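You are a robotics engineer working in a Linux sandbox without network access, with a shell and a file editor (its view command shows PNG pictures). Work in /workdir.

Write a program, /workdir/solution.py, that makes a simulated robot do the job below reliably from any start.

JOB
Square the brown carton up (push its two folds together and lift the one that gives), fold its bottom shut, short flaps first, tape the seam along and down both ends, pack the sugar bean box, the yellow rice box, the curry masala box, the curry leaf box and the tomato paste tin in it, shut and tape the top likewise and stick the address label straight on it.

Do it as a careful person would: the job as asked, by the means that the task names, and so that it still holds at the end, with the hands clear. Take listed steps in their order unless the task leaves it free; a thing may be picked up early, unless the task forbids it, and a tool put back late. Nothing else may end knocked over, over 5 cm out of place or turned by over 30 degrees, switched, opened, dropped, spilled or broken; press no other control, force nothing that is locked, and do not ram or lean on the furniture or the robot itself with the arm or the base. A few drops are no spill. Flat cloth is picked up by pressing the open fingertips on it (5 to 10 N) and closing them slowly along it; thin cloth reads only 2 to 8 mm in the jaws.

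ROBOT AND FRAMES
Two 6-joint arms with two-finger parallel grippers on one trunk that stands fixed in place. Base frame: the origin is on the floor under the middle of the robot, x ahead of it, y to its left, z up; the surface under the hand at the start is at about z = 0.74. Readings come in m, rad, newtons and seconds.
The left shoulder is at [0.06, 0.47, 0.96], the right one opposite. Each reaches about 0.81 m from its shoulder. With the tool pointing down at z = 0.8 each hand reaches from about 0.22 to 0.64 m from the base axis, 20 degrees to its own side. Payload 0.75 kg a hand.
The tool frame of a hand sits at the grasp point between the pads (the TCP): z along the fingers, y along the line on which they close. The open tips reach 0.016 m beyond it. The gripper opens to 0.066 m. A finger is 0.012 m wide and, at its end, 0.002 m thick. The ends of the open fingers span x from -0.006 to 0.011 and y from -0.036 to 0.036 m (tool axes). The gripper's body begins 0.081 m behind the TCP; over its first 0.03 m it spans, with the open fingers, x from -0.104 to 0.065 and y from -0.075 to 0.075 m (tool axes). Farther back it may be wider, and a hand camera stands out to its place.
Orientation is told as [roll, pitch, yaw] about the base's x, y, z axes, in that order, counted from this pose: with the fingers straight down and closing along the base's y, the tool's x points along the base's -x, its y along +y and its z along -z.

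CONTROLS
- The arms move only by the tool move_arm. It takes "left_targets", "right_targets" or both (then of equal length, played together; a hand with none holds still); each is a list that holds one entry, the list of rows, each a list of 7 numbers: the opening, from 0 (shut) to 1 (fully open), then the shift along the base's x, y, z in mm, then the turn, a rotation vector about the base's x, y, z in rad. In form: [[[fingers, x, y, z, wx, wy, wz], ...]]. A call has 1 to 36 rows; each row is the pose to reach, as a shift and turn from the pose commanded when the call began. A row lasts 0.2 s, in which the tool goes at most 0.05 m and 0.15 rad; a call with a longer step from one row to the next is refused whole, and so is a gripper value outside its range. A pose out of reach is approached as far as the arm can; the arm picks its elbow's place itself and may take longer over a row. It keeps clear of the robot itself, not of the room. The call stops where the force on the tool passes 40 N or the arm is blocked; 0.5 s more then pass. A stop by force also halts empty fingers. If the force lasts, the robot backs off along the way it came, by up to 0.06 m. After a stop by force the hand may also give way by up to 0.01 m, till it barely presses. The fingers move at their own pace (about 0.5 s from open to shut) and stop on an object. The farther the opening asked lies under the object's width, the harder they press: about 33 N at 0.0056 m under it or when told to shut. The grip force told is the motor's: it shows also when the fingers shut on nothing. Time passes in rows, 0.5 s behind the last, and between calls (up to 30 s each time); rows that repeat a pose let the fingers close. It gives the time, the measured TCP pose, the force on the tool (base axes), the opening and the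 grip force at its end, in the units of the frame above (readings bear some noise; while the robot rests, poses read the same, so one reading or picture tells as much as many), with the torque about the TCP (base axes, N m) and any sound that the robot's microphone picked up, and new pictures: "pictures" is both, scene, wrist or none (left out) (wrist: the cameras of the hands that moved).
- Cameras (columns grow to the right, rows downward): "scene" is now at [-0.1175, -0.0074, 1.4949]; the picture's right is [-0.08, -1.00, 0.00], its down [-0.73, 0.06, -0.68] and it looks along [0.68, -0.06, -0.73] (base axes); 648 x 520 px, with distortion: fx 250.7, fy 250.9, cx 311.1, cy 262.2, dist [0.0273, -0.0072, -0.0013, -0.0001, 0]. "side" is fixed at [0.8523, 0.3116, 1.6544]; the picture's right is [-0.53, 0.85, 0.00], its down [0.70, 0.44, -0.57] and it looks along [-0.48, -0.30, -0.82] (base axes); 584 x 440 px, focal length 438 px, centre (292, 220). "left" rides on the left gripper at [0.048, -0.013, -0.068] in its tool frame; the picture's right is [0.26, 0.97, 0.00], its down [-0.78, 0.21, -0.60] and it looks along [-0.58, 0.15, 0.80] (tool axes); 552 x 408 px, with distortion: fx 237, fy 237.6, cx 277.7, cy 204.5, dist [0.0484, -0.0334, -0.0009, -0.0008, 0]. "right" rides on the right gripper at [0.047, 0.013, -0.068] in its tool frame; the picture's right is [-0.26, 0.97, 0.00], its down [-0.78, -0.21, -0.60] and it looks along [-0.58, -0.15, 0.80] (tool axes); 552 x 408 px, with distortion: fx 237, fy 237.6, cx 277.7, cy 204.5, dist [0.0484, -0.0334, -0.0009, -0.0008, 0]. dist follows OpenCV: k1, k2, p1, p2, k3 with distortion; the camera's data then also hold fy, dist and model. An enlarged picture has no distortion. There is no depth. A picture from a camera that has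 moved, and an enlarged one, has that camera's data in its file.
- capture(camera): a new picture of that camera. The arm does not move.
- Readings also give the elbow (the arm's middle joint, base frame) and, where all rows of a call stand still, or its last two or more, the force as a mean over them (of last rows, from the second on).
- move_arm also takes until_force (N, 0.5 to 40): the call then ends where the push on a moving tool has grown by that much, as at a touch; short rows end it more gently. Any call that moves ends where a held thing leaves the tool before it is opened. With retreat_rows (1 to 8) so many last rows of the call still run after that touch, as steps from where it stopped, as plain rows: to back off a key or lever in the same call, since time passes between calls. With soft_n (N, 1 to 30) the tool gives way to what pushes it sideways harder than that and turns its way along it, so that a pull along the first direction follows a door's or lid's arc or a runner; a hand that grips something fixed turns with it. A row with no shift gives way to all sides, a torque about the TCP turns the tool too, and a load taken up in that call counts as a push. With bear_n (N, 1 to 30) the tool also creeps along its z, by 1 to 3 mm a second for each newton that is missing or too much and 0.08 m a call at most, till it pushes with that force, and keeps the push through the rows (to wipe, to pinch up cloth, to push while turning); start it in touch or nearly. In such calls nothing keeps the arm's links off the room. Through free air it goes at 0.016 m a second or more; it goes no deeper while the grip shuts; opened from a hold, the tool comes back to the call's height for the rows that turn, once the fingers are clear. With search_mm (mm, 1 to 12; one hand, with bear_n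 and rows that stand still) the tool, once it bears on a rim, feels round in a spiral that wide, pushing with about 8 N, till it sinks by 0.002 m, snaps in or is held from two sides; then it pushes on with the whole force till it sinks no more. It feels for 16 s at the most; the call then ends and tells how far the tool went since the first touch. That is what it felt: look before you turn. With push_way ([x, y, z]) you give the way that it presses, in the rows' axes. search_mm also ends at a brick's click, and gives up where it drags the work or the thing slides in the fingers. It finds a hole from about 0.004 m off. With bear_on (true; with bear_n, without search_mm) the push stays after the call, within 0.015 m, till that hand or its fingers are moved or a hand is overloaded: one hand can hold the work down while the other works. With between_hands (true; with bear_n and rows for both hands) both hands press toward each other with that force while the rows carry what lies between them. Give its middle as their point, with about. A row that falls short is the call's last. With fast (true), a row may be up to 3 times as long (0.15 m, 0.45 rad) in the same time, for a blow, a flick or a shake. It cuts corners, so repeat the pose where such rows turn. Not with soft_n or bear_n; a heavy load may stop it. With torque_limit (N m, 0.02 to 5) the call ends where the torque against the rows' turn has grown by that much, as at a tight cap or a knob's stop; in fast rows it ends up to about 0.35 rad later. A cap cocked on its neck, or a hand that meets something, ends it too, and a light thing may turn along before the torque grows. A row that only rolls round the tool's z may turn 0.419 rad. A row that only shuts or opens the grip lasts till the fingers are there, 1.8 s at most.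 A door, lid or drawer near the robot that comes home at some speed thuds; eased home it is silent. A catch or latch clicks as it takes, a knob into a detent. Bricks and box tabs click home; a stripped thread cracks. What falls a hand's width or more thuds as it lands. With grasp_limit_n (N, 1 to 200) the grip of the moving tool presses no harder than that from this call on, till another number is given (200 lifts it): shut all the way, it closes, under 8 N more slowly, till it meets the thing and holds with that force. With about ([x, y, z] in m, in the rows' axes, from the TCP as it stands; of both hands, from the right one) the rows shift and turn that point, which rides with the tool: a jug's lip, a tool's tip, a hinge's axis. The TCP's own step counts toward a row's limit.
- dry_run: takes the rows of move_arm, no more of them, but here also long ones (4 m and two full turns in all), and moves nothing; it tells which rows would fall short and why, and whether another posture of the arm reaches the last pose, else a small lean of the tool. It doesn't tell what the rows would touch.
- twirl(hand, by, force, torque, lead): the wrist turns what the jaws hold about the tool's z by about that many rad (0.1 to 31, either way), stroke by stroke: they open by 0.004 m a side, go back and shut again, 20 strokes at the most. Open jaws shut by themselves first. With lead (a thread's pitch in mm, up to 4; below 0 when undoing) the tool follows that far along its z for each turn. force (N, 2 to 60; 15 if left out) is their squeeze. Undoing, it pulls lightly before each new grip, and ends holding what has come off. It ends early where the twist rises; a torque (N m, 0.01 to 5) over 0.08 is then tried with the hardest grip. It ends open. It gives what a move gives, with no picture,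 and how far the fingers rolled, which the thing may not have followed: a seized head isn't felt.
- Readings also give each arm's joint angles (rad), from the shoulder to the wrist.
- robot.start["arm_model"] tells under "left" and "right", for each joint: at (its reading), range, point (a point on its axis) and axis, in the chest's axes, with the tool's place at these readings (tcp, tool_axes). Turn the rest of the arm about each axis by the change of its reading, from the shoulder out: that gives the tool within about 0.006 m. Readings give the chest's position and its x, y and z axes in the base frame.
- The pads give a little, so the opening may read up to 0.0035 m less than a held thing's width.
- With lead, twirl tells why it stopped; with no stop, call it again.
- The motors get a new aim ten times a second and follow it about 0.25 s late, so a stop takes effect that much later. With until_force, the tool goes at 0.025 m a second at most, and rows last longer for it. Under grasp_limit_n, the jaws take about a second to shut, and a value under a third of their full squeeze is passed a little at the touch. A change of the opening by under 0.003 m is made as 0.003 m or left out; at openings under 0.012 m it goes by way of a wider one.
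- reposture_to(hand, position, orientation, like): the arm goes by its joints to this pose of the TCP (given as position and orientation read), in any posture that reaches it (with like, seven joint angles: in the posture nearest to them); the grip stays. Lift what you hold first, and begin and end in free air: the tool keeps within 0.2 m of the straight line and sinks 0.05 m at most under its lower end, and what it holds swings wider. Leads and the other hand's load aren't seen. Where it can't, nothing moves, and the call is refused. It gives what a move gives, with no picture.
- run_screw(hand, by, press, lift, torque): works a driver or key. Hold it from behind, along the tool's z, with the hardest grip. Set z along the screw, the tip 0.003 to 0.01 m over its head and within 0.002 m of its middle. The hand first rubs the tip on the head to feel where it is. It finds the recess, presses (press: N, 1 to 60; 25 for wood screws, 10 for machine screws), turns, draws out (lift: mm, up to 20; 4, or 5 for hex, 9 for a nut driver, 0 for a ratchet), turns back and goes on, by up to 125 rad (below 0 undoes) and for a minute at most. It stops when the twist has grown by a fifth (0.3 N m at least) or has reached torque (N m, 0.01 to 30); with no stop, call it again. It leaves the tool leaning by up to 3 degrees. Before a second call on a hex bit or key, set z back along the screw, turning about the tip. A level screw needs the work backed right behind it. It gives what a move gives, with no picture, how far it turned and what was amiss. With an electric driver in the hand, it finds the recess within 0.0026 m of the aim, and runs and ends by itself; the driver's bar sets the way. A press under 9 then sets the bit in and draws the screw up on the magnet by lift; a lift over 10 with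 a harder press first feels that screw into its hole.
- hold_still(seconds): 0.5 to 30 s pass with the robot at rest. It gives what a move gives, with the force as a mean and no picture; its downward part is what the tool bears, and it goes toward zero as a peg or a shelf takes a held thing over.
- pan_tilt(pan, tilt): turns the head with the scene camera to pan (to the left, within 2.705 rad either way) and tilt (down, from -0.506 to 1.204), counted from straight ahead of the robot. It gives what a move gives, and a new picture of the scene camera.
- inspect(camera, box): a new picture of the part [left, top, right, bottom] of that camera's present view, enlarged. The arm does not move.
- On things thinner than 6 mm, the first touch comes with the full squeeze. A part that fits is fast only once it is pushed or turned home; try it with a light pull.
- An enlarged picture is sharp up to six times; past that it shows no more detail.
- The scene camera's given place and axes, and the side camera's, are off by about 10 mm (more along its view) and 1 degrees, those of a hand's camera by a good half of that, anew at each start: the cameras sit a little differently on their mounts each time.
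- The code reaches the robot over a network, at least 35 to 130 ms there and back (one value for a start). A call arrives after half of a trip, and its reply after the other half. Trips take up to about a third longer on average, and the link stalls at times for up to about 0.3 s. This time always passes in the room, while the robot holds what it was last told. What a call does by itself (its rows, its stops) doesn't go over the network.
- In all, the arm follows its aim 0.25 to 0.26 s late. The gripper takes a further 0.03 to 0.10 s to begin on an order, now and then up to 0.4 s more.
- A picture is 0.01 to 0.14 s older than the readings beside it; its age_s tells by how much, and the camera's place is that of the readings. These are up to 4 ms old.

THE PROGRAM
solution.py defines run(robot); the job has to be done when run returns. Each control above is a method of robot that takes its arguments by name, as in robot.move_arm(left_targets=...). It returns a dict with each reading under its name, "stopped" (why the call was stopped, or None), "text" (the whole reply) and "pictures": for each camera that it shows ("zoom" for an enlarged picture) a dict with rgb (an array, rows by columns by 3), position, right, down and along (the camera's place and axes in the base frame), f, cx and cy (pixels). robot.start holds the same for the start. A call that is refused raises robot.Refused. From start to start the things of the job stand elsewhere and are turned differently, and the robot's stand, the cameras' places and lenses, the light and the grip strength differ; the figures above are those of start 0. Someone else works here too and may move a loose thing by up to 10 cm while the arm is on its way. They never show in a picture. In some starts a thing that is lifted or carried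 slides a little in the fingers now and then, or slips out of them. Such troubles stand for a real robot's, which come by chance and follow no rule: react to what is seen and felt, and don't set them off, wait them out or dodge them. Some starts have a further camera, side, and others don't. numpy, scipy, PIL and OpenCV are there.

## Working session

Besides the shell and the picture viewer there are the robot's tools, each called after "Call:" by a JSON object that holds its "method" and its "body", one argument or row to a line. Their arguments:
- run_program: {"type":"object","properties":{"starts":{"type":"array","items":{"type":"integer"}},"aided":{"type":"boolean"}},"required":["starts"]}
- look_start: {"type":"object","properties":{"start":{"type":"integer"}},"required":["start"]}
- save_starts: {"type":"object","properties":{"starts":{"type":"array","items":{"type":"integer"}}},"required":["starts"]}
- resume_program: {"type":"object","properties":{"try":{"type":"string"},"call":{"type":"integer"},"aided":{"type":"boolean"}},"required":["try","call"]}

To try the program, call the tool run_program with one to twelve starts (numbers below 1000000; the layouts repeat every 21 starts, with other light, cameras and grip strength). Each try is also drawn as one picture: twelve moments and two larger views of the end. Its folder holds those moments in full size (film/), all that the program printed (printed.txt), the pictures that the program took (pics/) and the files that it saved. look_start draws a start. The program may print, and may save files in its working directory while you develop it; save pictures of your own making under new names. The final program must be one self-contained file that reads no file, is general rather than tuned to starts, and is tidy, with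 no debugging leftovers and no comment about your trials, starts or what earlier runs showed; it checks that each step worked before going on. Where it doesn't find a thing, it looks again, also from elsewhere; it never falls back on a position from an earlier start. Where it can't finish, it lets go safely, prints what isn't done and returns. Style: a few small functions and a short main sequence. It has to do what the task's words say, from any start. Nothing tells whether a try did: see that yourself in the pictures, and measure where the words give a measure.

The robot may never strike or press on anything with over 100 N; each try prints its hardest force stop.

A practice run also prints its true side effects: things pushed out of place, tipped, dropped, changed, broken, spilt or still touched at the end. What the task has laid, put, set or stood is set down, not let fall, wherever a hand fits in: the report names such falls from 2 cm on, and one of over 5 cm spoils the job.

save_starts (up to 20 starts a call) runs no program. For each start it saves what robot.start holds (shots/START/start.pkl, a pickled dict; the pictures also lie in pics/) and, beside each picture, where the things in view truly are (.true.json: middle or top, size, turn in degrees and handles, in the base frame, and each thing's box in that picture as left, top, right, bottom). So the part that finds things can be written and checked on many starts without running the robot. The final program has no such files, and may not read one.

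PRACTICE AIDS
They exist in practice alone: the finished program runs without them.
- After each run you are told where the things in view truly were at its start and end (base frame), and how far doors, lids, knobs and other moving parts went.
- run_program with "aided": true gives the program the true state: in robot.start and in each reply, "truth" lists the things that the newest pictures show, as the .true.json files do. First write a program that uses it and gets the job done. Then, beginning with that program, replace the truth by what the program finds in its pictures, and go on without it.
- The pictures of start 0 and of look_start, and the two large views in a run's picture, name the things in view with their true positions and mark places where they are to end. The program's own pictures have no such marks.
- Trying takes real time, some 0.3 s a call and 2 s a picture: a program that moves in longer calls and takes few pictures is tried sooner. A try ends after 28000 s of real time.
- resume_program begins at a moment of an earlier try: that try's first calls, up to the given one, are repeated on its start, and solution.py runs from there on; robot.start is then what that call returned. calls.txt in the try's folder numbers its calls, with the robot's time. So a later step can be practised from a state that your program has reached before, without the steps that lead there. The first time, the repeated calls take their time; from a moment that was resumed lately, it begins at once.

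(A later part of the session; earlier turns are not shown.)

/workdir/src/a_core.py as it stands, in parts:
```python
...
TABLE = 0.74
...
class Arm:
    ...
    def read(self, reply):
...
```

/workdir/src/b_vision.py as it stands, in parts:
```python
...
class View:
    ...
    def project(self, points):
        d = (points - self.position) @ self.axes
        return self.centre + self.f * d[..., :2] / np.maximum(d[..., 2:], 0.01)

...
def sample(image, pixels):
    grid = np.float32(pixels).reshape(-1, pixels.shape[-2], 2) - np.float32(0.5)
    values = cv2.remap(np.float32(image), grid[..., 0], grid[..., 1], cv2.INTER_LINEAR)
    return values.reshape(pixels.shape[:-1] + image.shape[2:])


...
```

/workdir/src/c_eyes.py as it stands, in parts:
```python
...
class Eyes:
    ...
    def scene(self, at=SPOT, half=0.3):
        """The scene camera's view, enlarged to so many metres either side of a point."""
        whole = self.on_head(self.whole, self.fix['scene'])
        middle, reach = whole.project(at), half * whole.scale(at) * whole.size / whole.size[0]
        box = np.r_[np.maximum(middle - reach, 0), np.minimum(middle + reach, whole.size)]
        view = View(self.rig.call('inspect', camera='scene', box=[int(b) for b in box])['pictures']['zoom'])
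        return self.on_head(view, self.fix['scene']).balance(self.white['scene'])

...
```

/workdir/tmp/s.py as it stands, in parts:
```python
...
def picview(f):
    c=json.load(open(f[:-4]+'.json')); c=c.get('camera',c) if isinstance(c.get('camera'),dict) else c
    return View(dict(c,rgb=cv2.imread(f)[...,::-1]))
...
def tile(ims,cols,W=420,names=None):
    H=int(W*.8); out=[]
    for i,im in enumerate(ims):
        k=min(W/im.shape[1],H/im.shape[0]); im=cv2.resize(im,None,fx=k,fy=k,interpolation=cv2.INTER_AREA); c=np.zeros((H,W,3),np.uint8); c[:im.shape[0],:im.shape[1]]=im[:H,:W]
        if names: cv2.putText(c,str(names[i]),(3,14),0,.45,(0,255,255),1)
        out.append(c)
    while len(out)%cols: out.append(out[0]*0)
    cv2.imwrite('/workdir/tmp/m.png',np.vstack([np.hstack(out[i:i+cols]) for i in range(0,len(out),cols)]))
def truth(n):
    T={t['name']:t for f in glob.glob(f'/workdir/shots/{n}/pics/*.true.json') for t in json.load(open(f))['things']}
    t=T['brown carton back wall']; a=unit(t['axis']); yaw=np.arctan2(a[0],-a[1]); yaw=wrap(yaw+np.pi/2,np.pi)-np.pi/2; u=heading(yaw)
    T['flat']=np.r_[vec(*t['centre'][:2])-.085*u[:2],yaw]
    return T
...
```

```bash
cd /workdir; cat src/z_dbg.py; cat b.sh final.sh sum.sh l.sh; cat tmp/s.py tmp/ck.py tmp/ed.py; ls runs | tail -20
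```

```text
# ---- development helpers
import pickle, os, traceback, time
np.set_printoptions(precision=4, suppress=True, linewidth=200)
_log=open('log.txt','w',buffering=1); DBG={}; CUR=[None]
def log(*a): print(*a,file=_log)
Rig0=Rig
class Rig(Rig0):
    n=0; t=0
    def note(s,r):
        s.last=r; s.t=r.get('t',s.t); CUR[0]=s
        if r.get('stopped'): log(f'[{s.n}]  STOP',r['stopped'][:130])
        extra=[l for l in r['text'].split('\n') if not l.startswith(('left_','right_','t:','chest','head','left joints','right joints','stop')) and 'times; it' not in l and l and l!='taken' and not re.fullmatch(r'heard: rip(, rip)*',l)]
        if extra and s.n: log(f'[{s.n}]  text:',str(extra).replace('out of reach, approached as far as the arm can','')[:200])
        return Rig0.note(s,r)
    def call(s,name,**kw):
        s.n+=1
        try: return Rig0.call(s,name,**kw)
        except s.robot.Refused as e: s.n-=1; log(f'[{s.n}] REFUSED',name,str(e)[:150]); raise
    def trouble(s,e): log(f'[{s.n}] TROUBLE',str(e)[:110],*[f'{t.name}:{t.lineno}' for t in traceback.extract_tb(e.__traceback__)[1:] if t.name not in('<lambda>','retry','move','play','go')]); s.show(); s.call('capture',camera='scene'); s.ang()
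    def show(s,tag='',*hs):
        for h in hs or s.arms:
            log(f'[{s.n}] {tag} {h.name[0]} p{np.round(h.p,3)} dp{np.round((h.p-h.aim_p)*1000).astype(int)} dR{np.round(np.degrees(rotvec(h.R@h.aim_R.T)),1)} f{np.round(h.force).astype(int)} w{h.width} q{np.round(h.q,1)}')
    def snap(s,cam='scene'):
        if SNAP: return s.call('capture',camera=cam)
    def ang(s,tag=''):
        sh=lambda n:''.join(w[0] if w!='back' else 'k' for w in n.split()[2:])
        if s.last.get('truth'): log(f'[{s.n}]',tag,' '.join(sorted(f"{sh(t['name'])}={t['now']:.0f}" for t in s.last.get('truth',[]) if 'now' in t)),*[(t['centre'],t['yaw'],t['tilt']) for t in s.last.get('truth',[]) if t['name']=='brown carton'])
    def truth(s,name): return next((t for t in s.last.get('truth') or [] if name in t['name']),None)
    def thing(s,name):
        t=s.truth(name)
        if t: log(f'[{s.n}]',name,[t.get(k) for k in ('centre','yaw','tilt')])
    def keep(s,view,tag,**kw):
        d={k:v for k,v in view.__dict__.items() if k not in('hue','saturation','value','robot')}; d['rgb']=np.uint8(d['rgb'].round())
        pickle.dump(dict(view=d,white=JOB[0].eyes.white,truth=s.last.get('truth'),**kw),open(f'v{s.n:03d}_{tag}.pkl','wb'))
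JOB=[None]; THINGS={t.name:t for t in (*GOODS,HANDLE,LABEL)}
def save(job,done):
    class P(pickle.Pickler):
        def persistent_id(s,o):
            if o is job.rig.robot: return ('robot',)
            if o is job.rig.last or isinstance(o,np.ndarray) and o.size>1e5: return ('none',)
            if isinstance(o,Thing): return ('thing',o.name)
            if isinstance(o,type) and globals().get(o.__name__) is o: return ('cls',o.__name__)
    with open(f'ck{job.rig.n}.pkl','wb') as f: P(f).dump((job,done))
    log('checkpoint',job.rig.n,STEPS[done][0],round(job.rig.t),f'cpu {time.process_time():.0f}')
def load(robot,ck):
    class U(pickle.Unpickler):
        def persistent_load(s,i): return robot if i[0]=='robot' else None if i[0]=='none' else THINGS[i[1]] if i[0]=='thing' else globals()[i[1]]
    job,done=U(open('/workdir/runs/'+ck+'.pkl','rb')).load(); job.rig.note(robot.start); return job,done
def draw(v,name,parts=None,mask=None):
    im=np.clip(v.rgb*1.2,0,255).astype(np.uint8)[...,::-1].copy()
    if mask is not None: cv2.drawContours(im,cv2.findContours(np.uint8(mask),cv2.RETR_LIST,cv2.CHAIN_APPROX_NONE)[0],-1,(0,255,0),1)
    if parts is not None:
        for p in v.project(outline(v,parts)[0]@np.concatenate(parts)): cv2.circle(im,tuple(int(a) for a in p),1,(255,0,255),-1)
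    cv2.imwrite(f'{name}{CUR[0].n:03d}.png',im)
def unfold(v,box,W=.0005):
    a=np.arange(-.09,.09,W); ims=[]
    for kind,r in (('top',np.arange(-.122,.122,W)),('near',np.arange(0,-.1,-W))):
        A,B=np.meshgrid(a,r)
        P=box.top-A[...,None]*box.w+(B[...,None]*box.m+.0025*Z if kind=='top' else (B[...,None]+.0025)*Z+.122*box.m)
        im=np.clip(sample(v.rgb,v.project(P))*1.5,0,255).astype(np.uint8)[...,::-1].copy()
        for k in range(0,len(r),int(round(.01/W))): im[k,:8]=255
        im[0]=(0,255,0); ims.append(im)
    return np.vstack(ims)
def dbg_fit(view,shape,x,score,start):
    draw(view,'fit',shape(x)); CUR[0].keep(view,'box',x=x,shape=shape.__name__); log('see',shape.__name__,x[:2].round(4),np.degrees(x[2:]).round(1),round(score,2),start if any(start) else '')
def dbg_gun(g,view,parts,held,x,support):
    draw(view,'gun',parts); a=g.arm; g.rig.keep(view,'gun',p=a.p,R=a.R,origin=g.origin,axes=g.axes); log('gun',(x[:3]*1000).round(1),np.degrees(x[3:]).round(1),round(support,2))
def dbg_roll(gun,box,pt):
    B=np.array([box.m,box.w,Z]); r=gun.arm
    log(' ',gun.rig.n,pt,(B@(r.p+r.R@(gun.origin+gun.axes@ROLLER)-box.at(pt[0]-.122,0,pt[1]+.0025))*1000).round(),(B@r.force).round(),'r'*gun.rig.last['text'].count('rip'+'')if 0 else 'r'*' '.join(re.findall('heard.*',gun.rig.last['text'])).count('rip'))
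def dbg_tape(job,shape):
    box=Box(job.carton,RIMS[shape]); v=job.eyes.scene(box.top,.2); job.rig.keep(v,'tape',x=job.carton,rim=RIMS[shape]); cv2.imwrite(f'tape{job.rig.n:03d}.png',unfold(v,box))
def dbg_wall(v,box,end):
    A,B=np.meshgrid(np.arange(-.09,.09,.001),np.arange(.02,-.11,-.001)); P=box.top-end*A[...,None]*box.w+np.minimum(B,0)[...,None]*Z+end*(.122-np.maximum(B,0))[...,None]*box.m
    im=sample(v.rgb,v.project(P)); im=np.clip(im*130/np.median(im[30:100]),0,255).astype(np.uint8)[...,::-1].copy(); im[20::10,:6]=255; im[20,::3]=(0,255,0); cv2.imwrite(f'wall{CUR[0].n:03d}{"nf"[end<0]}.png',im)
def dbg_held(rig,arm,thing,held=None):
    if held is not None: DBG['held']=held.mean(0)
    if SNAP and rig.robot.start.get('truth'):
        v=JOB[0].eyes.hand(arm); rig.keep(v,'held',name=thing.name,p=arm.p,R=arm.R,held=DBG['held']); t=rig.truth(thing.name)
        if t: log('   in hand',(((vec(*t['centre'])-arm.p)@arm.R-DBG['held'])*1000).round(),t['yaw'],t['tilt'],arm.width)
def dbg_packed(job):
    rig=job.rig; rig.call('capture',camera='scene'); box=Box(job.carton,FLOOR)
    log(*[(t['name'][:12],((vec(*t['centre'])-box.top)@np.c_[box.m,box.w,Z]).round(3),t['yaw'],t['tilt']) for t in rig.last.get('truth') or [] if t['name'] in [g.name for g in GOODS]])
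def dbg_label(job,box,pose):
    log('label at',None if pose is None else (((vec(*pose[:2],0)-box.top)@np.c_[box.m,box.w]).round(4),round(np.degrees(wrap(pose[2]-box.pose[2],np.pi)),1)),round(getattr(LABEL,'dbg',0),2)); job.rig.thing('label'); dbg_tape(job,closing)
def go(robot,ck=None,until=99):
    if isinstance(ck,dict): ck=min(ck,key=lambda k:abs(ck[k]-robot.start['t']))
    job,done=load(robot,ck) if ck else (Job(robot),-1); JOB[0]=job
    for k,(name,step,tries) in enumerate(STEPS):
        if done<k<=until:
            try: job.rig.retry(lambda:step(job),tries=tries)
            except Failed as e:
                log('FAILED',name,e); print('FAILED',name,e); return job
            save(job,k)
    log('DONE'); return job
#!/bin/bash
# b.sh [ck|None] [until] [snap]   dev build
cd /workdir; ck=${1:-None}; [[ $ck != None && $ck != {* ]] && ck="'$ck'"
(cat src/[a-z]_*.py; printf "SNAP=${3:-1}\ndef run(robot): go(robot,$ck,${2:-99})\n") > solution.py && python3 -m py_compile solution.py
#!/bin/bash
cd /workdir; cat src/[a-y]_*.py | grep -v '#D$' > solution.py && python3 -m py_compile solution.py && python3 -m pyflakes solution.py 2>/dev/null; wc -l solution.py
#!/bin/bash
# sum.sh run : short summary of the logs
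for d in $(ls -d /workdir/runs/$1_* | sort -V); do echo "== $(basename $d)"; grep -E "TROUBLE|FAILED|STOP|DONE|Traceback|Error|label at|^tape|REFUSED|thud${2:+|$2}" $d/log.txt $d/printed.txt -h | cut -c1-170; done
#!/bin/bash
# l.sh [width] [count]
for d in $(ls -d /workdir/runs/* | tail -${2:-1}); do echo $(basename $d) $(date +%H:%M); cut -c1-${1:-170} $d/log.txt; done
# offline prelude for the src build
import json,sys,glob,pickle,os
src=''.join(open(f).read() for f in sorted(glob.glob('/workdir/src/[a-y]_*.py')))
exec('\n'.join(l for l in src.split('\n') if not l.endswith('#D')))
np.set_printoptions(precision=3,suppress=True,linewidth=200)
def loadv(f,cam=None):
    d=pickle.load(open(f,'rb')); v=View.__new__(View); v.__dict__.update(d['view']); v.rgb=np.float32(v.rgb)
    cam=cam or 'scene'; d['v']=v.balance(d['white'][cam]); return d
def picview(f):
    c=json.load(open(f[:-4]+'.json')); c=c.get('camera',c) if isinstance(c.get('camera'),dict) else c
    return View(dict(c,rgb=cv2.imread(f)[...,::-1]))
def bgr(v,g=1.2): return np.clip(v.rgb*g,0,255).astype(np.uint8)[...,::-1].copy()
def dots(im,v,parts,col=(255,0,255)):
    for p in v.project(outline(v,parts)[0]@np.concatenate(parts)): cv2.circle(im,tuple(int(a) for a in p),1,col,-1)
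    return im
def tile(ims,cols,W=420,names=None):
    H=int(W*.8); out=[]
    for i,im in enumerate(ims):
        k=min(W/im.shape[1],H/im.shape[0]); im=cv2.resize(im,None,fx=k,fy=k,interpolation=cv2.INTER_AREA); c=np.zeros((H,W,3),np.uint8); c[:im.shape[0],:im.shape[1]]=im[:H,:W]
        if names: cv2.putText(c,str(names[i]),(3,14),0,.45,(0,255,255),1)
        out.append(c)
    while len(out)%cols: out.append(out[0]*0)
    cv2.imwrite('/workdir/tmp/m.png',np.vstack([np.hstack(out[i:i+cols]) for i in range(0,len(out),cols)]))
def truth(n):
    T={t['name']:t for f in glob.glob(f'/workdir/shots/{n}/pics/*.true.json') for t in json.load(open(f))['things']}
    t=T['brown carton back wall']; a=unit(t['axis']); yaw=np.arctan2(a[0],-a[1]); yaw=wrap(yaw+np.pi/2,np.pi)-np.pi/2; u=heading(yaw)
    T['flat']=np.r_[vec(*t['centre'][:2])-.085*u[:2],yaw]
    return T
def fake_arm(side,q=None):
    a=Arm('right' if side>0 else 'left',side); a.q=joints_for(side,PARKED*[1,side,1],DOWN) if q is None else q; a.aim_at(a.q); a.p,a.R=a.aim_p,a.aim_R; return a
def fake_gun():
    g=Gun.__new__(Gun); g.arm=fake_arm(1); g.axes=tool(rot(Y,-44)@-Z,-Y).T; g.origin=g.axes@vec(-.04,0,.006); g.origin,g.axes=rot(Y,-5)@g.origin,rot(Y,-5)@g.axes; return g
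exec(open('/workdir/tmp/s.py').read())
class Dummy: pass
def loadck(ck):
    class U(pickle.Unpickler):
        def persistent_load(s,i): return None if i[0] in('robot','none') else {t.name:t for t in (*GOODS,HANDLE,LABEL)}[i[1]] if i[0]=='thing' else globals()[i[1]]
    return U(open('/workdir/runs/'+ck+'.pkl','rb')).load()[0]
def first_ck(run):
    fs=sorted(glob.glob(f'/workdir/runs/{run}/ck*.pkl'),key=lambda f:int(f.split('ck')[-1][:-4]))
    return loadck(fs[0][14:-4]) if fs else None
def flat_pose(run):
    l=[l for l in open(f'/workdir/runs/{run}/log.txt') if l.startswith('calibration')][-1]
    return vec(*map(float,l[l.index('[')+1:l.index(']')].split()))
RUNS={n:f'074_start{n}' for n in (0,3,4,7,8,9,10,11,12,13,14)}; RUNS.update({n:f'070_start{n}' for n in (1,2,5,6)})
def sub(f,a,b,c=1):
    s=open('/workdir/src/'+f).read(); assert a in s,(f,a); open('/workdir/src/'+f,'w').write(s.replace(a,b,c))
def cut(f,a,b,new):
    s=open('/workdir/src/'+f).read(); i=s.index(a); j=s.index(b,i) if b else len(s); open('/workdir/src/'+f,'w').write(s[:i]+new+s[j:])
070_start2
070_start3
070_start4
070_start5
070_start6
071_start1
072_start1
073_start1
074_start0
074_start10
074_start11
074_start12
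074_start13
074_start14
074_start16
074_start3
074_start4
074_start7
074_start8
074_start9
```

```bash
cd /workdir; for s in 0 4 7 9 10; do echo == $s; grep -n -m 30 -E "STOP|TROUBLE|down|checkpoint|FAILED|still flat|^\[[0-9]+\] (22|87|135)" runs/074_start$s/log.txt | head -24 | cut -c1-190; done; ls shots | head -50
```

```text
== 0
1:still flat 0.0001 0.91
6:[83] down l p[0.332 0.161 0.776] dp[1 1 0] dR[ 0.1 -0.1  0.1] f[2 0 3] w0.066 q[ 0.8  0.6  1.8  0.2  0.9 -2.1]
11:[104] down l p[0.529 0.076 0.77 ] dp[0 0 0] dR[ 0.   0.1 -0.2] f[-10   9   1] w0.0651 q[ 0.7  1.2  0.6 -0.2  1.3  1.1]
13:checkpoint 112 finding the things 139 cpu 9
14:still flat 0.0002 0.95
15:[123] down l p[0.311 0.113 0.756] dp[0 0 3] dR[-0.   0.1 -0.1] f[-5  9 12] w0.0 q[0.9 0.5 1.9 0.3 0.4 2.3]
16:[123] down r p[ 0.387 -0.34   0.756] dp[-1 -1  3] dR[-0.1  0.4 -0.3] f[-9 -5 18] w0.0 q[0.2 0.5 2.1 0.5 0.6 1.2]
24:[133]  STOP stopped in row 1 (right hand): the force on the tool passed its limit at 54 N (the readings are from after the stop); the commande
25:[133] TROUBLE stopped in row 1 (right hand): the force on the tool passed its limit at 54 N (the readings are from after the attempt:1070 push_folds:1023
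29:still flat 0.0002 0.94
30:[157] down l p[0.317 0.12  0.756] dp[0 0 3] dR[-0.  -0.2 -0.4] f[-5  9 14] w0.0 q[0.9 0.5 2.  0.4 0.4 2.3]
31:[157] down r p[ 0.378 -0.335  0.756] dp[-1 -1  3] dR[ 0.   0.1 -0. ] f[-9 -4 20] w0.0 q[0.2 0.4 2.2 0.5 0.6 1.2]
46:[174] TROUBLE the fingers slid over the folds attempt:1070 push_folds:1025
50:still flat 0.0002 0.94
51:[198] down l p[0.325 0.13  0.756] dp[ 0 -1  3] dR[-0.1  0.1 -0.2] f[-6  8 12] w0.0 q[0.8 0.5 2.  0.4 0.5 2.2]
52:[198] down r p[ 0.37  -0.325  0.756] dp[-1 -1  3] dR[0.1 0.2 0.2] f[-12  -6  20] w0.0 q[0.3 0.4 2.2 0.6 0.5 1.3]
61:[209] 22: 0.0072 l p[0.326 0.13  0.756] dp[4 9 0] dR[ 0.8  0.3 -0. ] f[ 2 13  4] w0.0 q[0.8 0.5 2.  0.4 0.4 2.1]
62:[209] 22: 0.0072 r p[ 0.381 -0.289  0.819] dp[  7 -14   2] dR[-1.1 -0.8 -1. ] f[  0 -17   0] w0.0 q[0.4 0.3 2.1 0.4 0.7 1.6]
64:[210] 87 l p[0.325 0.085 0.764] dp[ 0  7 -8] dR[ 1.   0.3 -0.1] f[ 1  2 -2] w0.0 q[0.8 0.6 2.  1.2 0.4 1.4]
65:[210] 87 r p[ 0.369 -0.191  0.927] dp[ 4  0 10] dR[ 0.6 -1.1 -0.2] f[-4 -5 10] w0.0 q[0.6 0.2 1.8 0.3 1.  2. ]
67:[213] 135 r p[ 0.355 -0.069  0.874] dp[ 1 -1  4] dR[-0.1 -0.3 -0. ] f[-4 -8  4] w0.0 q[0.9 0.5 1.6 0.2 0.9 2.2]
71:checkpoint 218 squaring the carton up 289 cpu 12
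79:checkpoint 239 standing it up 325 cpu 12
87:checkpoint 252 folding the short bottom flaps 354 cpu 12
== 4
1:still flat 0.0001 0.95
3:checkpoint 72 finding the things 79 cpu 6
4:still flat 0.0002 1.0
5:[83] down l p[0.271 0.106 0.755] dp[-1  1  2] dR[ 0.4  0.2 -0.1] f[-6 12 17] w0.0 q[1.  0.5 2.  0.2 0.3 2.8]
6:[83] down r p[ 0.431 -0.325  0.755] dp[1 1 2] dR[ 0.1  0.1 -0.1] f[-1 -1 10] w0.0 q[0.2 0.6 1.9 0.4 0.8 1.1]
17:[96] 22: 0.0275 l p[0.273 0.098 0.759] dp[ 0 -1  1] dR[-0.1 -0.2 -0. ] f[ 3 -5 -3] w0.0 q[1.  0.5 2.  0.2 0.3 2.8]
18:[96] 22: 0.0275 r p[ 0.413 -0.266  0.818] dp[-1  0  0] dR[ 0.1 -0.  -0.1] f[ 2  0 -3] w0.0 q[0.4 0.4 1.9 0.4 0.9 1.4]
20:[98] TROUBLE the carton did not open attempt:1071 raise_fold:1052
24:still flat 0.0001 1.0
25:[122] down l p[0.272 0.108 0.755] dp[-1  0  3] dR[ 0.2 -0.1  0.1] f[-8 13 15] w0.0 q[1.  0.5 2.  0.1 0.3 2.8]
26:[122] down r p[ 0.434 -0.322  0.755] dp[-1 -2  2] dR[-0.1  0.5  0. ] f[-5 -4 15] w0.0 q[0.2 0.6 1.9 0.4 0.8 1.2]
41:[139] TROUBLE the fingers slid over the folds attempt:1070 push_folds:1025
45:[141]  STOP stopped in row 1 (left hand): the force on the tool passed its limit at 51 N (the readings are from after the stop); the commanded
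46:[141] TROUBLE stopped in row 1 (left hand): the force on the tool passed its limit at 51 N (the readings are from after the  square_up:1073 withdraw:424
50:FAILED squaring the carton up stopped in row 1 (left hand): the force on the tool passed its limit at 51 N (the readings are from after the stop); the commanded pose is now the measured o
== 7
1:still flat 0.0001 0.99
3:checkpoint 69 finding the things 61 cpu 6
4:still flat 0.0001 0.98
5:[80] down l p[0.367 0.172 0.754] dp[ 0 -1  1] dR[-0.  -0.1 -0.4] f[-6  6  7] w0.0 q[0.7 0.6 1.9 0.5 0.6 1.7]
6:[80] down r p[ 0.298 -0.27   0.77 ] dp[11  9 17] dR[ 2.2 -2.8 -0.4] f[-2  2 29] w0.0 q[0.6 0.3 2.5 0.9 0.3 1.4]
21:[97] TROUBLE the fingers slid over the folds attempt:1070 push_folds:1025
25:still flat 0.0001 0.98
26:[121] down l p[0.368 0.172 0.754] dp[ 1 -1  1] dR[-0.  -0.1  0. ] f[-7  9 12] w0.0 q[0.7 0.6 1.9 0.5 0.6 1.7]
27:[121] down r p[ 0.295 -0.274  0.764] dp[ 8  5 12] dR[ 1.3 -1.8 -1. ] f[-1  2 22] w0.0 q[0.6 0.3 2.5 0.9 0.3 1.5]
42:[138] TROUBLE the fingers slid over the folds attempt:1070 push_folds:1025
46:still flat 0.0001 0.98
47:[162] down l p[0.366 0.172 0.754] dp[-1 -1  1] dR[ 0.2 -0.1 -0.2] f[-5  8 10] w0.0 q[0.7 0.6 1.9 0.4 0.6 1.7]
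48:[162] down r p[ 0.285 -0.28   0.756] dp[-2 -1  3] dR[ 0.3 -0.1  0.5] f[-14 -15  31] w0.0 q[0.6 0.3 2.5 0.9 0.3 1.4]
59:[175] 22: -0.0002 l p[0.369 0.176 0.756] dp[18 23 -1] dR[ 1.4 -0.9  1.3] f[11 21  1] w0.0 q[0.6 0.6 1.9 0.5 0.6 1.7]
60:[175] 22: -0.0002 r p[ 0.279 -0.245  0.796] dp[-11 -22 -17] dR[-3.5  3.   0.2] f[ -7 -28 -10] w0.0 q[0.7 0.2 2.3 0.4 0.5 2.1]
62:[177] TROUBLE the carton did not open attempt:1071 raise_fold:1052
66:still flat 0.0002 0.97
67:[201] down l p[0.357 0.186 0.754] dp[0 0 1] dR[0.  0.1 0.1] f[-7  7 11] w0.0 q[0.6 0.5 2.  0.5 0.6 1.6]
68:[201] down r p[ 0.279 -0.268  0.756] dp[ 0 -2  3] dR[ 0.1 -0.1  0.1] f[-12 -20  32] w0.0 q[0.6 0.3 2.5 0.9 0.3 1.5]
69:[202]  STOP stopped in row 1 (right hand): the force on the tool passed its limit at 42 N (the readings are from after the stop); the commande
70:[202] TROUBLE stopped in row 1 (right hand): the force on the tool passed its limit at 42 N (the readings are from after the attempt:1070 push_folds:1016
74:still flat 0.0001 0.97
75:[226]  STOP stopped in row 3 (right hand): the force on the tool passed its limit at 57 N (the readings are from after the stop); the commande
76:[226] TROUBLE stopped in row 3 (right hand): the force on the tool passed its limit at 57 N (the readings are from after the attempt:1069 reach_folds:1008
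== 9
1:still flat 0.0001 0.92
3:checkpoint 70 finding the things 72 cpu 6
4:still flat 0.0001 0.99
5:[80]  STOP stopped in row 11 (right hand): the force on the tool passed its limit at 47 N (the readings are from after the stop); the command
6:[80] TROUBLE stopped in row 11 (right hand): the force on the tool passed its limit at 47 N (the readings are from after th attempt:1069 reach_folds:1006
10:still flat 0.0002 0.99
11:[103]  STOP stopped in row 11 (right hand): the force on the tool passed its limit at 40 N (the readings are from after the stop); the command
12:[103] TROUBLE stopped in row 11 (right hand): the force on the tool passed its limit at 40 N (the readings are from after th attempt:1069 reach_folds:1006
16:still flat 0.0001 0.99
17:[126]  STOP stopped in row 11 (right hand): the force on the tool passed its limit at 40 N (the readings are from after the stop); the command
18:[126] TROUBLE stopped in row 11 (right hand): the force on the tool passed its limit at 40 N (the readings are from after th attempt:1069 reach_folds:1006
22:still flat 0.0002 0.99
23:[150] down l p[0.5   0.16  0.756] dp[ 2 -2  4] dR[-0.3 -0.3  0.1] f[-6  5  6] w0.0 q[0.5 0.8 1.3 0.3 0.9 1.8]
24:[150] down r p[ 0.445 -0.294  0.755] dp[0 0 3] dR[-0.1  0.2  0.1] f[-6 -3 12] w0.0 q[0.3 0.6 1.9 0.5 0.6 1.6]
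33:[161] 22: 0.0000 l p[0.504 0.163 0.76 ] dp[12  8 15] dR[-0.1 -1.7  0.7] f[5 6 6] w0.0 q[0.5 0.8 1.3 0.4 0.9 1.7]
34:[161] 22: 0.0000 r p[ 0.455 -0.265  0.812] dp[  2 -16  -4] dR[-1.1  0.7 -0.9] f[ -1 -14  -3] w0.0 q[0.4 0.5 1.8 0.3 0.8 1.9]
36:[163] TROUBLE the carton did not open attempt:1071 raise_fold:1052
40:still flat 0.0002 0.93
41:[187] down l p[0.506 0.179 0.756] dp[ 2 -2  4] dR[-0.3 -0.4 -0.5] f[-10   6   8] w0.0 q[0.5 0.8 1.3 0.3 0.9 1.7]
42:[187] down r p[ 0.456 -0.275  0.756] dp[ 0 -1  3] dR[-0.1  0.3 -0. ] f[-8 -4 12] w0.0 q[0.3 0.6 1.8 0.4 0.6 1.7]
52:[199] 22: 0.0048 l p[0.505 0.182 0.757] dp[10 21 -3] dR[ 1.7 -0.5  1. ] f[12  7 -4] w0.0 q[0.5 0.8 1.4 0.3 0.9 1.8]
53:[199] 22: 0.0048 r p[ 0.476 -0.243  0.815] dp[  7 -20  -2] dR[-1.3  0.  -1.1] f[ -2 -17   0] w0.0 q[0.4 0.5 1.7 0.3 0.8 1.9]
55:[200] 87 l p[0.491 0.14  0.767] dp[-1  8 -8] dR[ 1.   0.6 -0.1] f[2 3 0] w0.0 q[0.5 0.8 1.4 0.7 0.9 1.5]
56:[200] 87 r p[ 0.481 -0.139  0.927] dp[3 0 9] dR[ 0.5 -0.9 -0.3] f[-5 -7  6] w0.0 q[0.6 0.5 1.3 0.2 1.1 2.2]
== 10
1:still flat 0.0001 1.0
3:checkpoint 72 finding the things 76 cpu 7
4:still flat 0.0002 0.96
5:[83]  STOP stopped in row 3 (right hand): the force on the tool passed its limit at 54 N (the readings are from after the stop); the commande
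6:[83] TROUBLE stopped in row 3 (right hand): the force on the tool passed its limit at 54 N (the readings are from after the attempt:1069 reach_folds:1008
10:still flat 0.0002 0.96
11:[107]  STOP stopped in row 3 (right hand): the force on the tool passed its limit at 47 N (the readings are from after the stop); the commande
12:[107] TROUBLE stopped in row 3 (right hand): the force on the tool passed its limit at 47 N (the readings are from after the attempt:1069 reach_folds:1008
16:still flat 0.0002 0.97
17:[131]  STOP stopped in row 3 (right hand): the force on the tool passed its limit at 44 N (the readings are from after the stop); the commande
18:[131] TROUBLE stopped in row 3 (right hand): the force on the tool passed its limit at 44 N (the readings are from after the attempt:1069 reach_folds:1008
22:still flat 0.0001 0.97
23:[155] down l p[0.341 0.184 0.756] dp[0 0 3] dR[-0.3 -0.4 -0.1] f[-6 10 12] w0.0 q[0.7 0.5 2.  0.5 0.5 1.7]
24:[155] down r p[ 0.271 -0.272  0.756] dp[ 1 -3  3] dR[ 0.2 -0.1  0.3] f[-12 -18  30] w0.0 q[0.6 0.3 2.5 0.9 0.3 1.4]
34:[167] 22: 0.0002 l p[0.343 0.184 0.757] dp[13 11  3] dR[ 0.3 -1.3  1. ] f[ 8 15  5] w0.0 q[0.7 0.5 2.  0.5 0.5 1.6]
35:[167] 22: 0.0002 r p[ 0.267 -0.241  0.8  ] dp[-10 -21 -17] dR[-3.5  3.1  0.5] f[ -6 -26 -11] w0.0 q[0.7 0.2 2.4 0.4 0.5 2.1]
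37:[169] TROUBLE the carton did not open attempt:1071 raise_fold:1052
41:still flat 0.0001 0.96
42:[193] down l p[0.347 0.195 0.756] dp[ 0 -1  3] dR[-0.1 -0.1 -0.2] f[-8 10 17] w0.0 q[0.6 0.5 2.  0.5 0.5 1.6]
43:[193] down r p[ 0.275 -0.259  0.756] dp[-1 -2  3] dR[-0.1  0.3  0.1] f[-12 -16  26] w0.0 q[0.6 0.3 2.4 0.8 0.3 1.6]
52:[204]  STOP stopped in row 1 (right hand): the force on the tool passed its limit at 46 N (the readings are from after the stop); the commande
53:[204] TROUBLE stopped in row 1 (right hand): the force on the tool passed its limit at 46 N (the readings are from after the attempt:1070 push_folds:1023
57:[205] TROUBLE stopped in row 1 (right hand): the force on the tool passed its limit at 46 N (the readings are from after the square_up:1073
61:FAILED squaring the carton up stopped in row 1 (right hand): the force on the tool passed its limit at 46 N (the readings are from after the stop); the commanded pose is now the measured 
0
1
10
11
12
13
14
15
16
17
18
19
2
3
4
5
6
7
8
9
```

View /workdir/start0/pics/000_side.png

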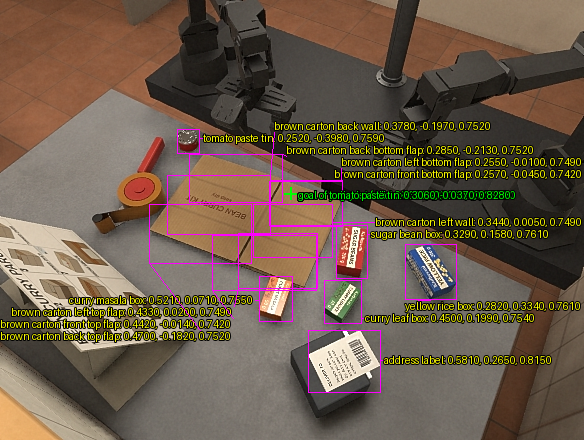

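```bash
cd /workdir; python3 - <<'E'
exec(open('tmp/s.py').read())
T=truth(0)
for k,v in T.items():
    if k!='flat' and 'flap' not in k and 'wall' not in k: print(k,{a:b for a,b in v.items() if a not in('name','box')})
for n in range(20):
    T=truth(n); g=T.get('tape gun') or [v for k,v in T.items() if 'gun' in k][0]
    print(n,T['flat'][:2],np.degrees(T['flat'][2]).round(),g['centre'],g['yaw'],T.get('tomato paste tin',{}).get('centre'))
E
grep -A22 -n "^83 " runs/074_start10/calls.txt | head -8 | cut -c1-300; ls runs/074_start10 runs/074_start10/pics | head -80
```

```text
brown carton {'centre': [0.35, -0.03, 0.742], 'size': [0.24, 0.101, 0.004], 'yaw': -81.0, 'tilt': 0, 'foot_top_z': [0.74, 0.743]}
sugar bean box {'centre': [0.329, 0.158, 0.761], 'size': [0.11, 0.056, 0.042], 'yaw': 20.0, 'tilt': 0, 'foot_top_z': [0.74, 0.782]}
brown carton inside {'top': [0.306, -0.037, 0.828], 'size': [0.228, 0.158], 'yaw': -81.0}
yellow rice box {'centre': [0.282, 0.334, 0.761], 'size': [0.11, 0.056, 0.042], 'yaw': -127.0, 'tilt': 0, 'foot_top_z': [0.74, 0.782]}
curry masala box {'centre': [0.521, 0.071, 0.755], 'size': [0.085, 0.05, 0.03], 'yaw': 15.0, 'tilt': 0, 'foot_top_z': [0.74, 0.77]}
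curry leaf box {'centre': [0.45, 0.199, 0.754], 'size': [0.08, 0.046, 0.028], 'yaw': -3.0, 'tilt': 0, 'foot_top_z': [0.74, 0.768]}
tomato paste tin {'centre': [0.252, -0.398, 0.759], 'size': [0.054, 0.054, 0.038], 'yaw': -117.0, 'tilt': 0, 'foot_top_z': [0.74, 0.778]}
address label {'centre': [0.581, 0.265, 0.815], 'size': [0.076, 0.114, 0.0], 'yaw': -123.0, 'tilt': 0, 'foot_top_z': [0.814, 0.816]}
83:83 92.7 s move_arm
84-84 92.8 s capture
85-85 95.4 s move_arm
86-86 96.7 s move_arm
87-87 98.1 s move_arm
88-88 99.5 s move_arm
89-89 100.8 s move_arm
90-90 102.2 s move_arm
runs/074_start10:
calls.txt
ck72.pkl
film
film.png
log.txt
pics
printed.txt
solution.py

runs/074_start10/pics:
000_left.json
000_left.png
000_right.json
000_right.png
000_scene.json
000_scene.png
000_side.json
000_side.png
003_zoom.json
003_zoom.png
004_zoom.json
004_zoom.png
007_left.json
007_left.png
009_left.json
009_left.png
011_left.json
011_left.png
013_left.json
013_left.png
016_left.json
016_left.png
018_left.json
018_left.png
021_left.json
021_left.png
023_left.json
023_left.png
025_left.json
025_left.png
028_left.json
028_left.png
030_left.json
030_left.png
032_left.json
032_left.png
036_right.json
036_right.png
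038_right.json
038_right.png
040_right.json
040_right.png
043_right.json
043_right.png
045_right.json
045_right.png
048_right.json
048_right.png
050_right.json
050_right.png
053_right.json
053_right.png
055_right.json
055_right.png
058_right.json
058_right.png
060_right.json
060_right.png
062_right.json
062_right.png
065_zoom.json
065_zoom.png
066_zoom.json
066_zoom.png
067_zoom.json
067_zoom.png
070_left.json
070_left.png
072_zoom.jsonTraceback (most recent call last):
  File "<stdin>", line 6, in <module>
IndexError: list index out of range
```

```bash
cd /workdir; ls shots/3 shots/3/pics; cat > tmp/plan.py <<'E'
exec(open('/workdir/tmp/s.py').read())
ims=[]
for n in range(20):
    v=picview(sorted(glob.glob(f'shots/{n}/pics/*scene.png'))[0])
    x,y=np.meshgrid(np.arange(.8,.12,-.003),np.arange(.55,-.62,-.003),indexing='ij')
    P=np.stack([x,y,np.full_like(x,TABLE+.015)],-1)
    im=np.clip(sample(v.rgb,v.project(P))*1.3,0,255).astype(np.uint8)[...,::-1].copy()
    cv2.putText(im,str(n),(3,16),0,.6,(0,255,255),2); ims.append(im)
cv2.imwrite('tmp/m.png',np.vstack([np.hstack(ims[i:i+4]) for i in range(0,20,4)]))
E
python3 tmp/plan.py
```

```text
shots/3:
pics
start.pkl

shots/3/pics:
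000_left.json
000_left.png
000_left.true.json
000_right.json
000_right.png
000_right.true.json
000_scene.json
000_scene.png
000_scene.true.json
000_side.json
000_side.png
000_side.true.json
```

View /workdir/tmp/m.png

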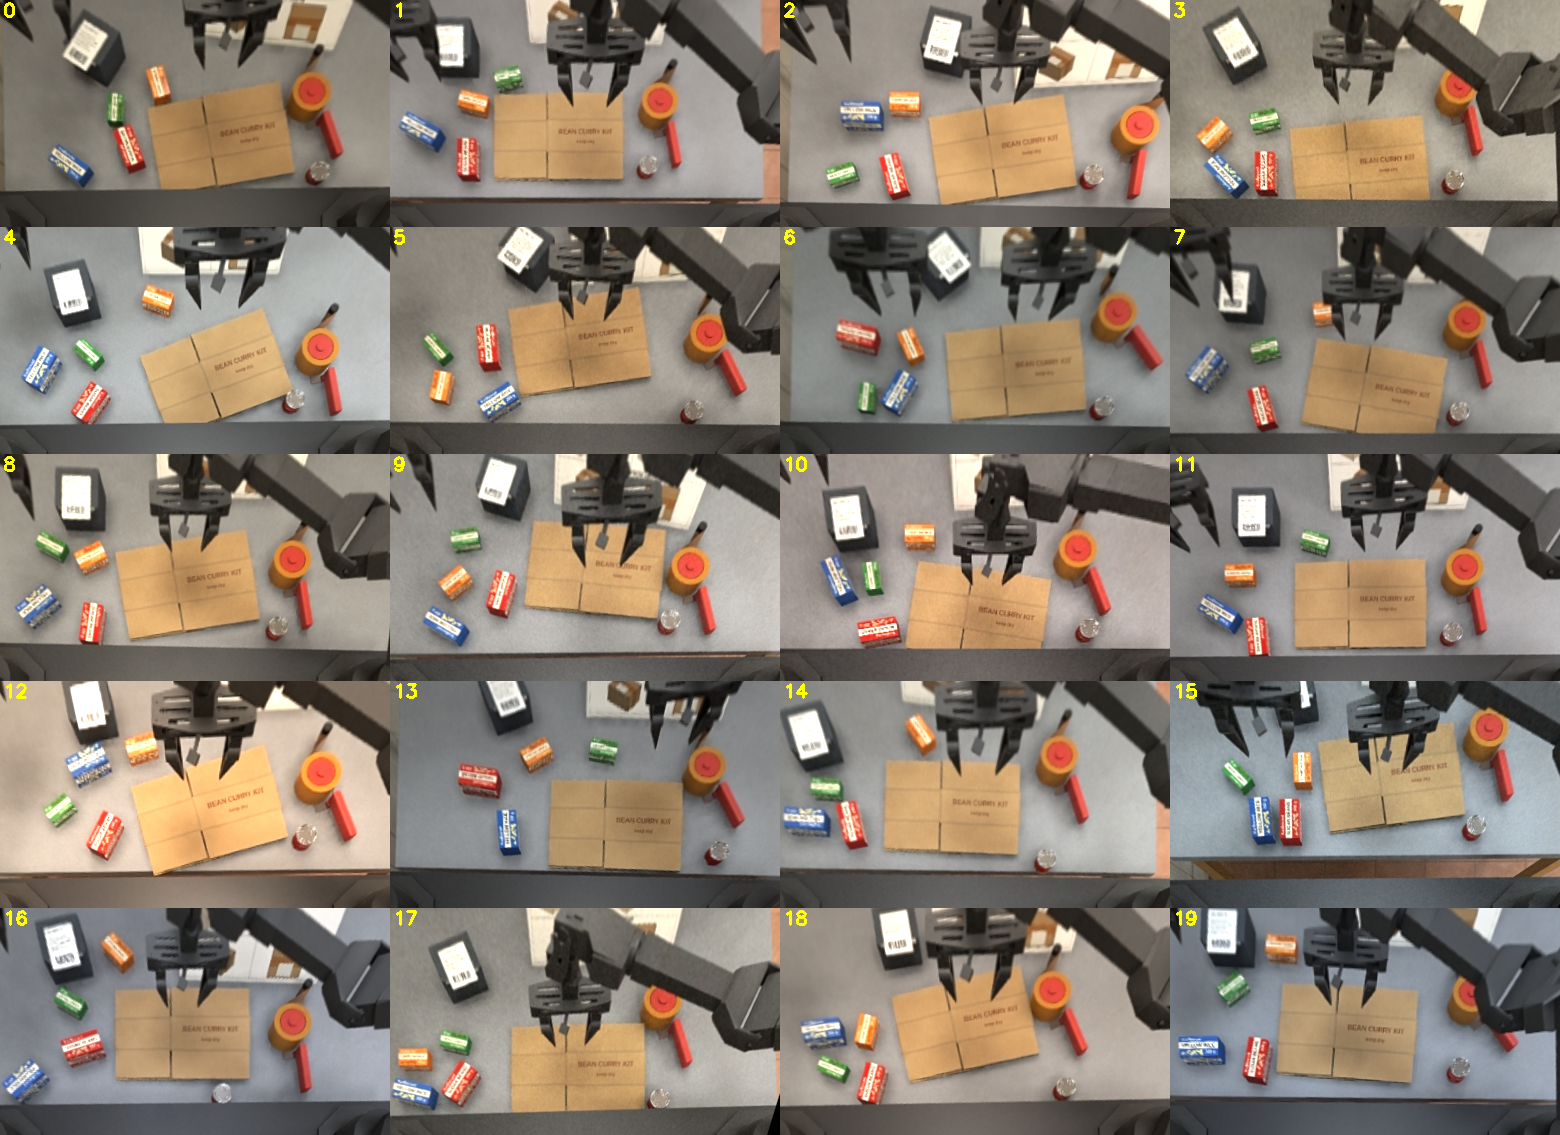

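```bash
cd /workdir; cut -c1-200 runs/074_start16/log.txt | head -30; ls runs/074_start16/pics/*.png | sed -n 28,60p | xargs -n1 basename | tr '\n' ' '; for r in 070_start{1,2,5,6} 074_start{3,8,11,12,13,14}; do echo == $r; awk '/finding the things/{f=1} /squaring the carton up/{f=0} f' runs/$r/log.txt | grep -E "down r|22:.* r |TROUBLE" | cut -c1-150; done
```

```text
still flat 0.0001 1.0
calibration 0.78 24 [ 0.4294 -0.0081 -1.5797]
[99] TROUBLE the tomato paste tin was not found take_stock:1698 __init__:1617 seek:1624 seek:856
[99]  l p[0.334 0.419 1.048] dp[ 4 -1 -2] dR[ 0.  -0.1  0.3] f[ 5 -1  2] w0.066 q[ 0.2 -0.3  1.9 -0.   1.5  0.2]
[99]  r p[ 0.335 -0.412  1.054] dp[ 0 -1  0] dR[-0.  -0.2  0.2] f[0 0 0] w0.066 q[ 0.2 -0.3  1.9  0.   1.5  0.1]
[100]  kbf=0 kw=178 lbf=0 lw=2 ([0.426, 0.072, 0.742], -91.0, 0)
still flat 0.0 1.0
calibration 0.78 24 [ 0.4288 -0.0093 -1.5809]
[198] TROUBLE the tomato paste tin was not found take_stock:1698 __init__:1617 seek:1624 seek:856
[198]  l p[0.334 0.419 1.048] dp[ 4 -1 -2] dR[0.  0.1 0.5] f[ 4 -2  2] w0.066 q[ 0.2 -0.3  1.9 -0.   1.5  0.2]
[198]  r p[ 0.328 -0.42   1.049] dp[0 0 0] dR[-0.1  0.   0. ] f[0 0 0] w0.066 q[ 0.2 -0.3  1.9 -0.   1.5  0.2]
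[199]  kbf=0 lbf=0 lw=2 ([0.426, 0.072, 0.742], -91.0, 0)
FAILED finding the things the tomato paste tin was not found
057_right.png 059_right.png 061_right.png 064_zoom.png 065_zoom.png 066_zoom.png 069_left.png 071_zoom.png 072_zoom.png 073_zoom.png 074_zoom.png 075_zoom.png 076_zoom.png 077_zoom.png 078_zoom.png 079_zoom.png 080_zoom.png 081_zoom.png 082_zoom.png 083_zoom.png 084_zoom.png 085_zoom.png 088_left.png 092_left.png 096_left.png 100_left.png 104_left.png 108_left.png 112_left.png 116_left.png 118_scene.png 122_zoom.png 123_zoom.png == 070_start1
[80] down r p[ 0.405 -0.192  0.757] dp[ 1 -1  4] dR[ 0.1 -0.1  0. ] f[-2 -5 12] w0.0 q[0.6 0.6 1.9 0.4 0.6 1.8]
[91] 22: 0.0057 r p[ 0.423 -0.159  0.815] dp[ 10 -15  -2] dR[-0.9  0.1 -0.8] f[  1 -14  -2] w0.0 q[0.6 0.5 1.7 0.3 0.8 2. ]
== 070_start2
[80] down r p[ 0.391 -0.325  0.756] dp[-3 -2  3] dR[0.2 0.7 0.1] f[-11  -6  21] w0.0 q[0.3 0.5 2.1 0.5 0.6 1.2]
[91] 22: 0.0060 r p[ 0.392 -0.291  0.816] dp[  6 -15  -1] dR[-0.8 -0.6 -1.1] f[  1 -15  -2] w0.0 q[0.4 0.3 2.  0.4 0.7 1.5]
== 070_start5
[79] down r p[ 0.473 -0.226  0.756] dp[-3 -2  3] dR[-0.1  0.7  0.1] f[-14  -8  15] w0.0 q[0.4 0.7 1.6 0.4 0.8 1.6]
[90] 22: 0.0060 r p[ 0.48  -0.194  0.817] dp[  8 -14   1] dR[-0.7 -0.6 -1.2] f[  2 -10  -3] w0.0 q[0.5 0.6 1.5 0.3 0.9 1.7]
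== 070_start6
[83] down r p[ 0.377 -0.37   0.754] dp[-3 -1  2] dR[0.1 0.4 0. ] f[-8 -3 14] w0.0 q[0.1 0.4 2.2 0.5 0.6 1.1]
[94] 22: 0.0063 r p[ 0.381 -0.333  0.817] dp[  5 -12   1] dR[-0.7 -0.8 -1.1] f[  2 -15  -1] w0.0 q[0.3 0.3 2.2 0.4 0.7 1.4]
== 074_start3
[80] down r p[ 0.317 -0.26   0.755] dp[ 0 -3  2] dR[-0.1  0.1 -0. ] f[-10 -11  20] w0.0 q[0.5 0.4 2.3 0.6 0.4 1.4]
[91] 22: 0.0053 r p[ 0.326 -0.225  0.815] dp[  8 -16  -2] dR[-1.  -0.2 -0.7] f[  2 -21   1] w0.0 q[0.6 0.3 2.2 0.4 0.6 1.8]
== 074_start8
[80] down r p[ 0.427 -0.241  0.757] dp[-1  0  5] dR[-0.1 -0.   0.1] f[-6 -2 12] w0.0 q[0.4 0.6 1.8 0.4 0.7 1.5]
[91] 22: 0.0063 r p[ 0.434 -0.207  0.819] dp[  9 -13   0] dR[-0.7 -0.4 -1.1] f[  3 -12  -1] w0.0 q[0.5 0.5 1.7 0.3 0.9 1.7]
== 074_start11
[80] down r p[ 0.355 -0.245  0.755] dp[-1 -3  2] dR[-0.2  0.2 -0. ] f[-9 -8 18] w0.0 q[0.5 0.5 2.1 0.6 0.5 1.6]
[91] 22: 0.0051 r p[ 0.364 -0.208  0.812] dp[  5 -13  -3] dR[-1.1  0.2 -1.1] f[  1 -15   0] w0.0 q[0.6 0.4 2.  0.4 0.6 1.9]
== 074_start12
[84] down r p[ 0.445 -0.283  0.755] dp[0 1 2] dR[-0.  -0.2  0.1] f[-3  1  6] w0.0 q[0.3 0.6 1.8 0.4 0.8 1.3]
[95] 22: 0.0067 r p[ 0.445 -0.25   0.818] dp[  9 -14   2] dR[-0.8 -0.6 -1.2] f[  3 -12  -2] w0.0 q[0.4 0.5 1.7 0.3 0.9 1.5]
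== 074_start13
[90] down r p[ 0.354 -0.356  0.755] dp[-2  0  2] dR[0.1 0.3 0.3] f[-11  -5  19] w0.0 q[0.2 0.4 2.3 0.6 0.5 1.2]
[101] 22: 0.0060 r p[ 0.364 -0.322  0.817] dp[  6 -14   2] dR[-0.9 -0.6 -1. ] f[ -1 -19   0] w0.0 q[0.3 0.2 2.2 0.4 0.6 1.6]
[110] TROUBLE the carton did not stay square square_up:1075
== 074_start14
[83] down r p[ 0.4   -0.21   0.757] dp[ 0 -2  5] dR[ 0.   0.3 -0.1] f[-7 -7 17] w0.0 q[0.5 0.6 1.9 0.4 0.6 1.8]
[92] 22: 0.0049 r p[ 0.413 -0.176  0.814] dp[  5 -16  -4] dR[-1.3  0.4 -0.6] f[ -1 -14  -3] w0.0 q[0.6 0.5 1.8 0.3 0.8 2. ]
[101] TROUBLE the carton did not stay square square_up:1075
```

```bash
cd /workdir; python3 mont.py 2>&1 | head -3; python3 - <<'E'
exec(open('tmp/s.py').read())
fs=[f'runs/074_start16/pics/{n}.png' for n in ('084_zoom','104_left','112_left','116_left','096_left','118_scene')]
tile([cv2.imread(f) for f in fs],3,500,[f[-12:] for f in fs])
E
```

```text
Traceback (most recent call last):
  File "/workdir/mont.py", line 3, in <module>
    run=sorted(glob.glob('/workdir/runs/*'),key=os.path.getmtime)[-1] if sys.argv[1]=='last' else glob.glob('/workdir/runs/'+sys.argv[1]+'*')[0]
```

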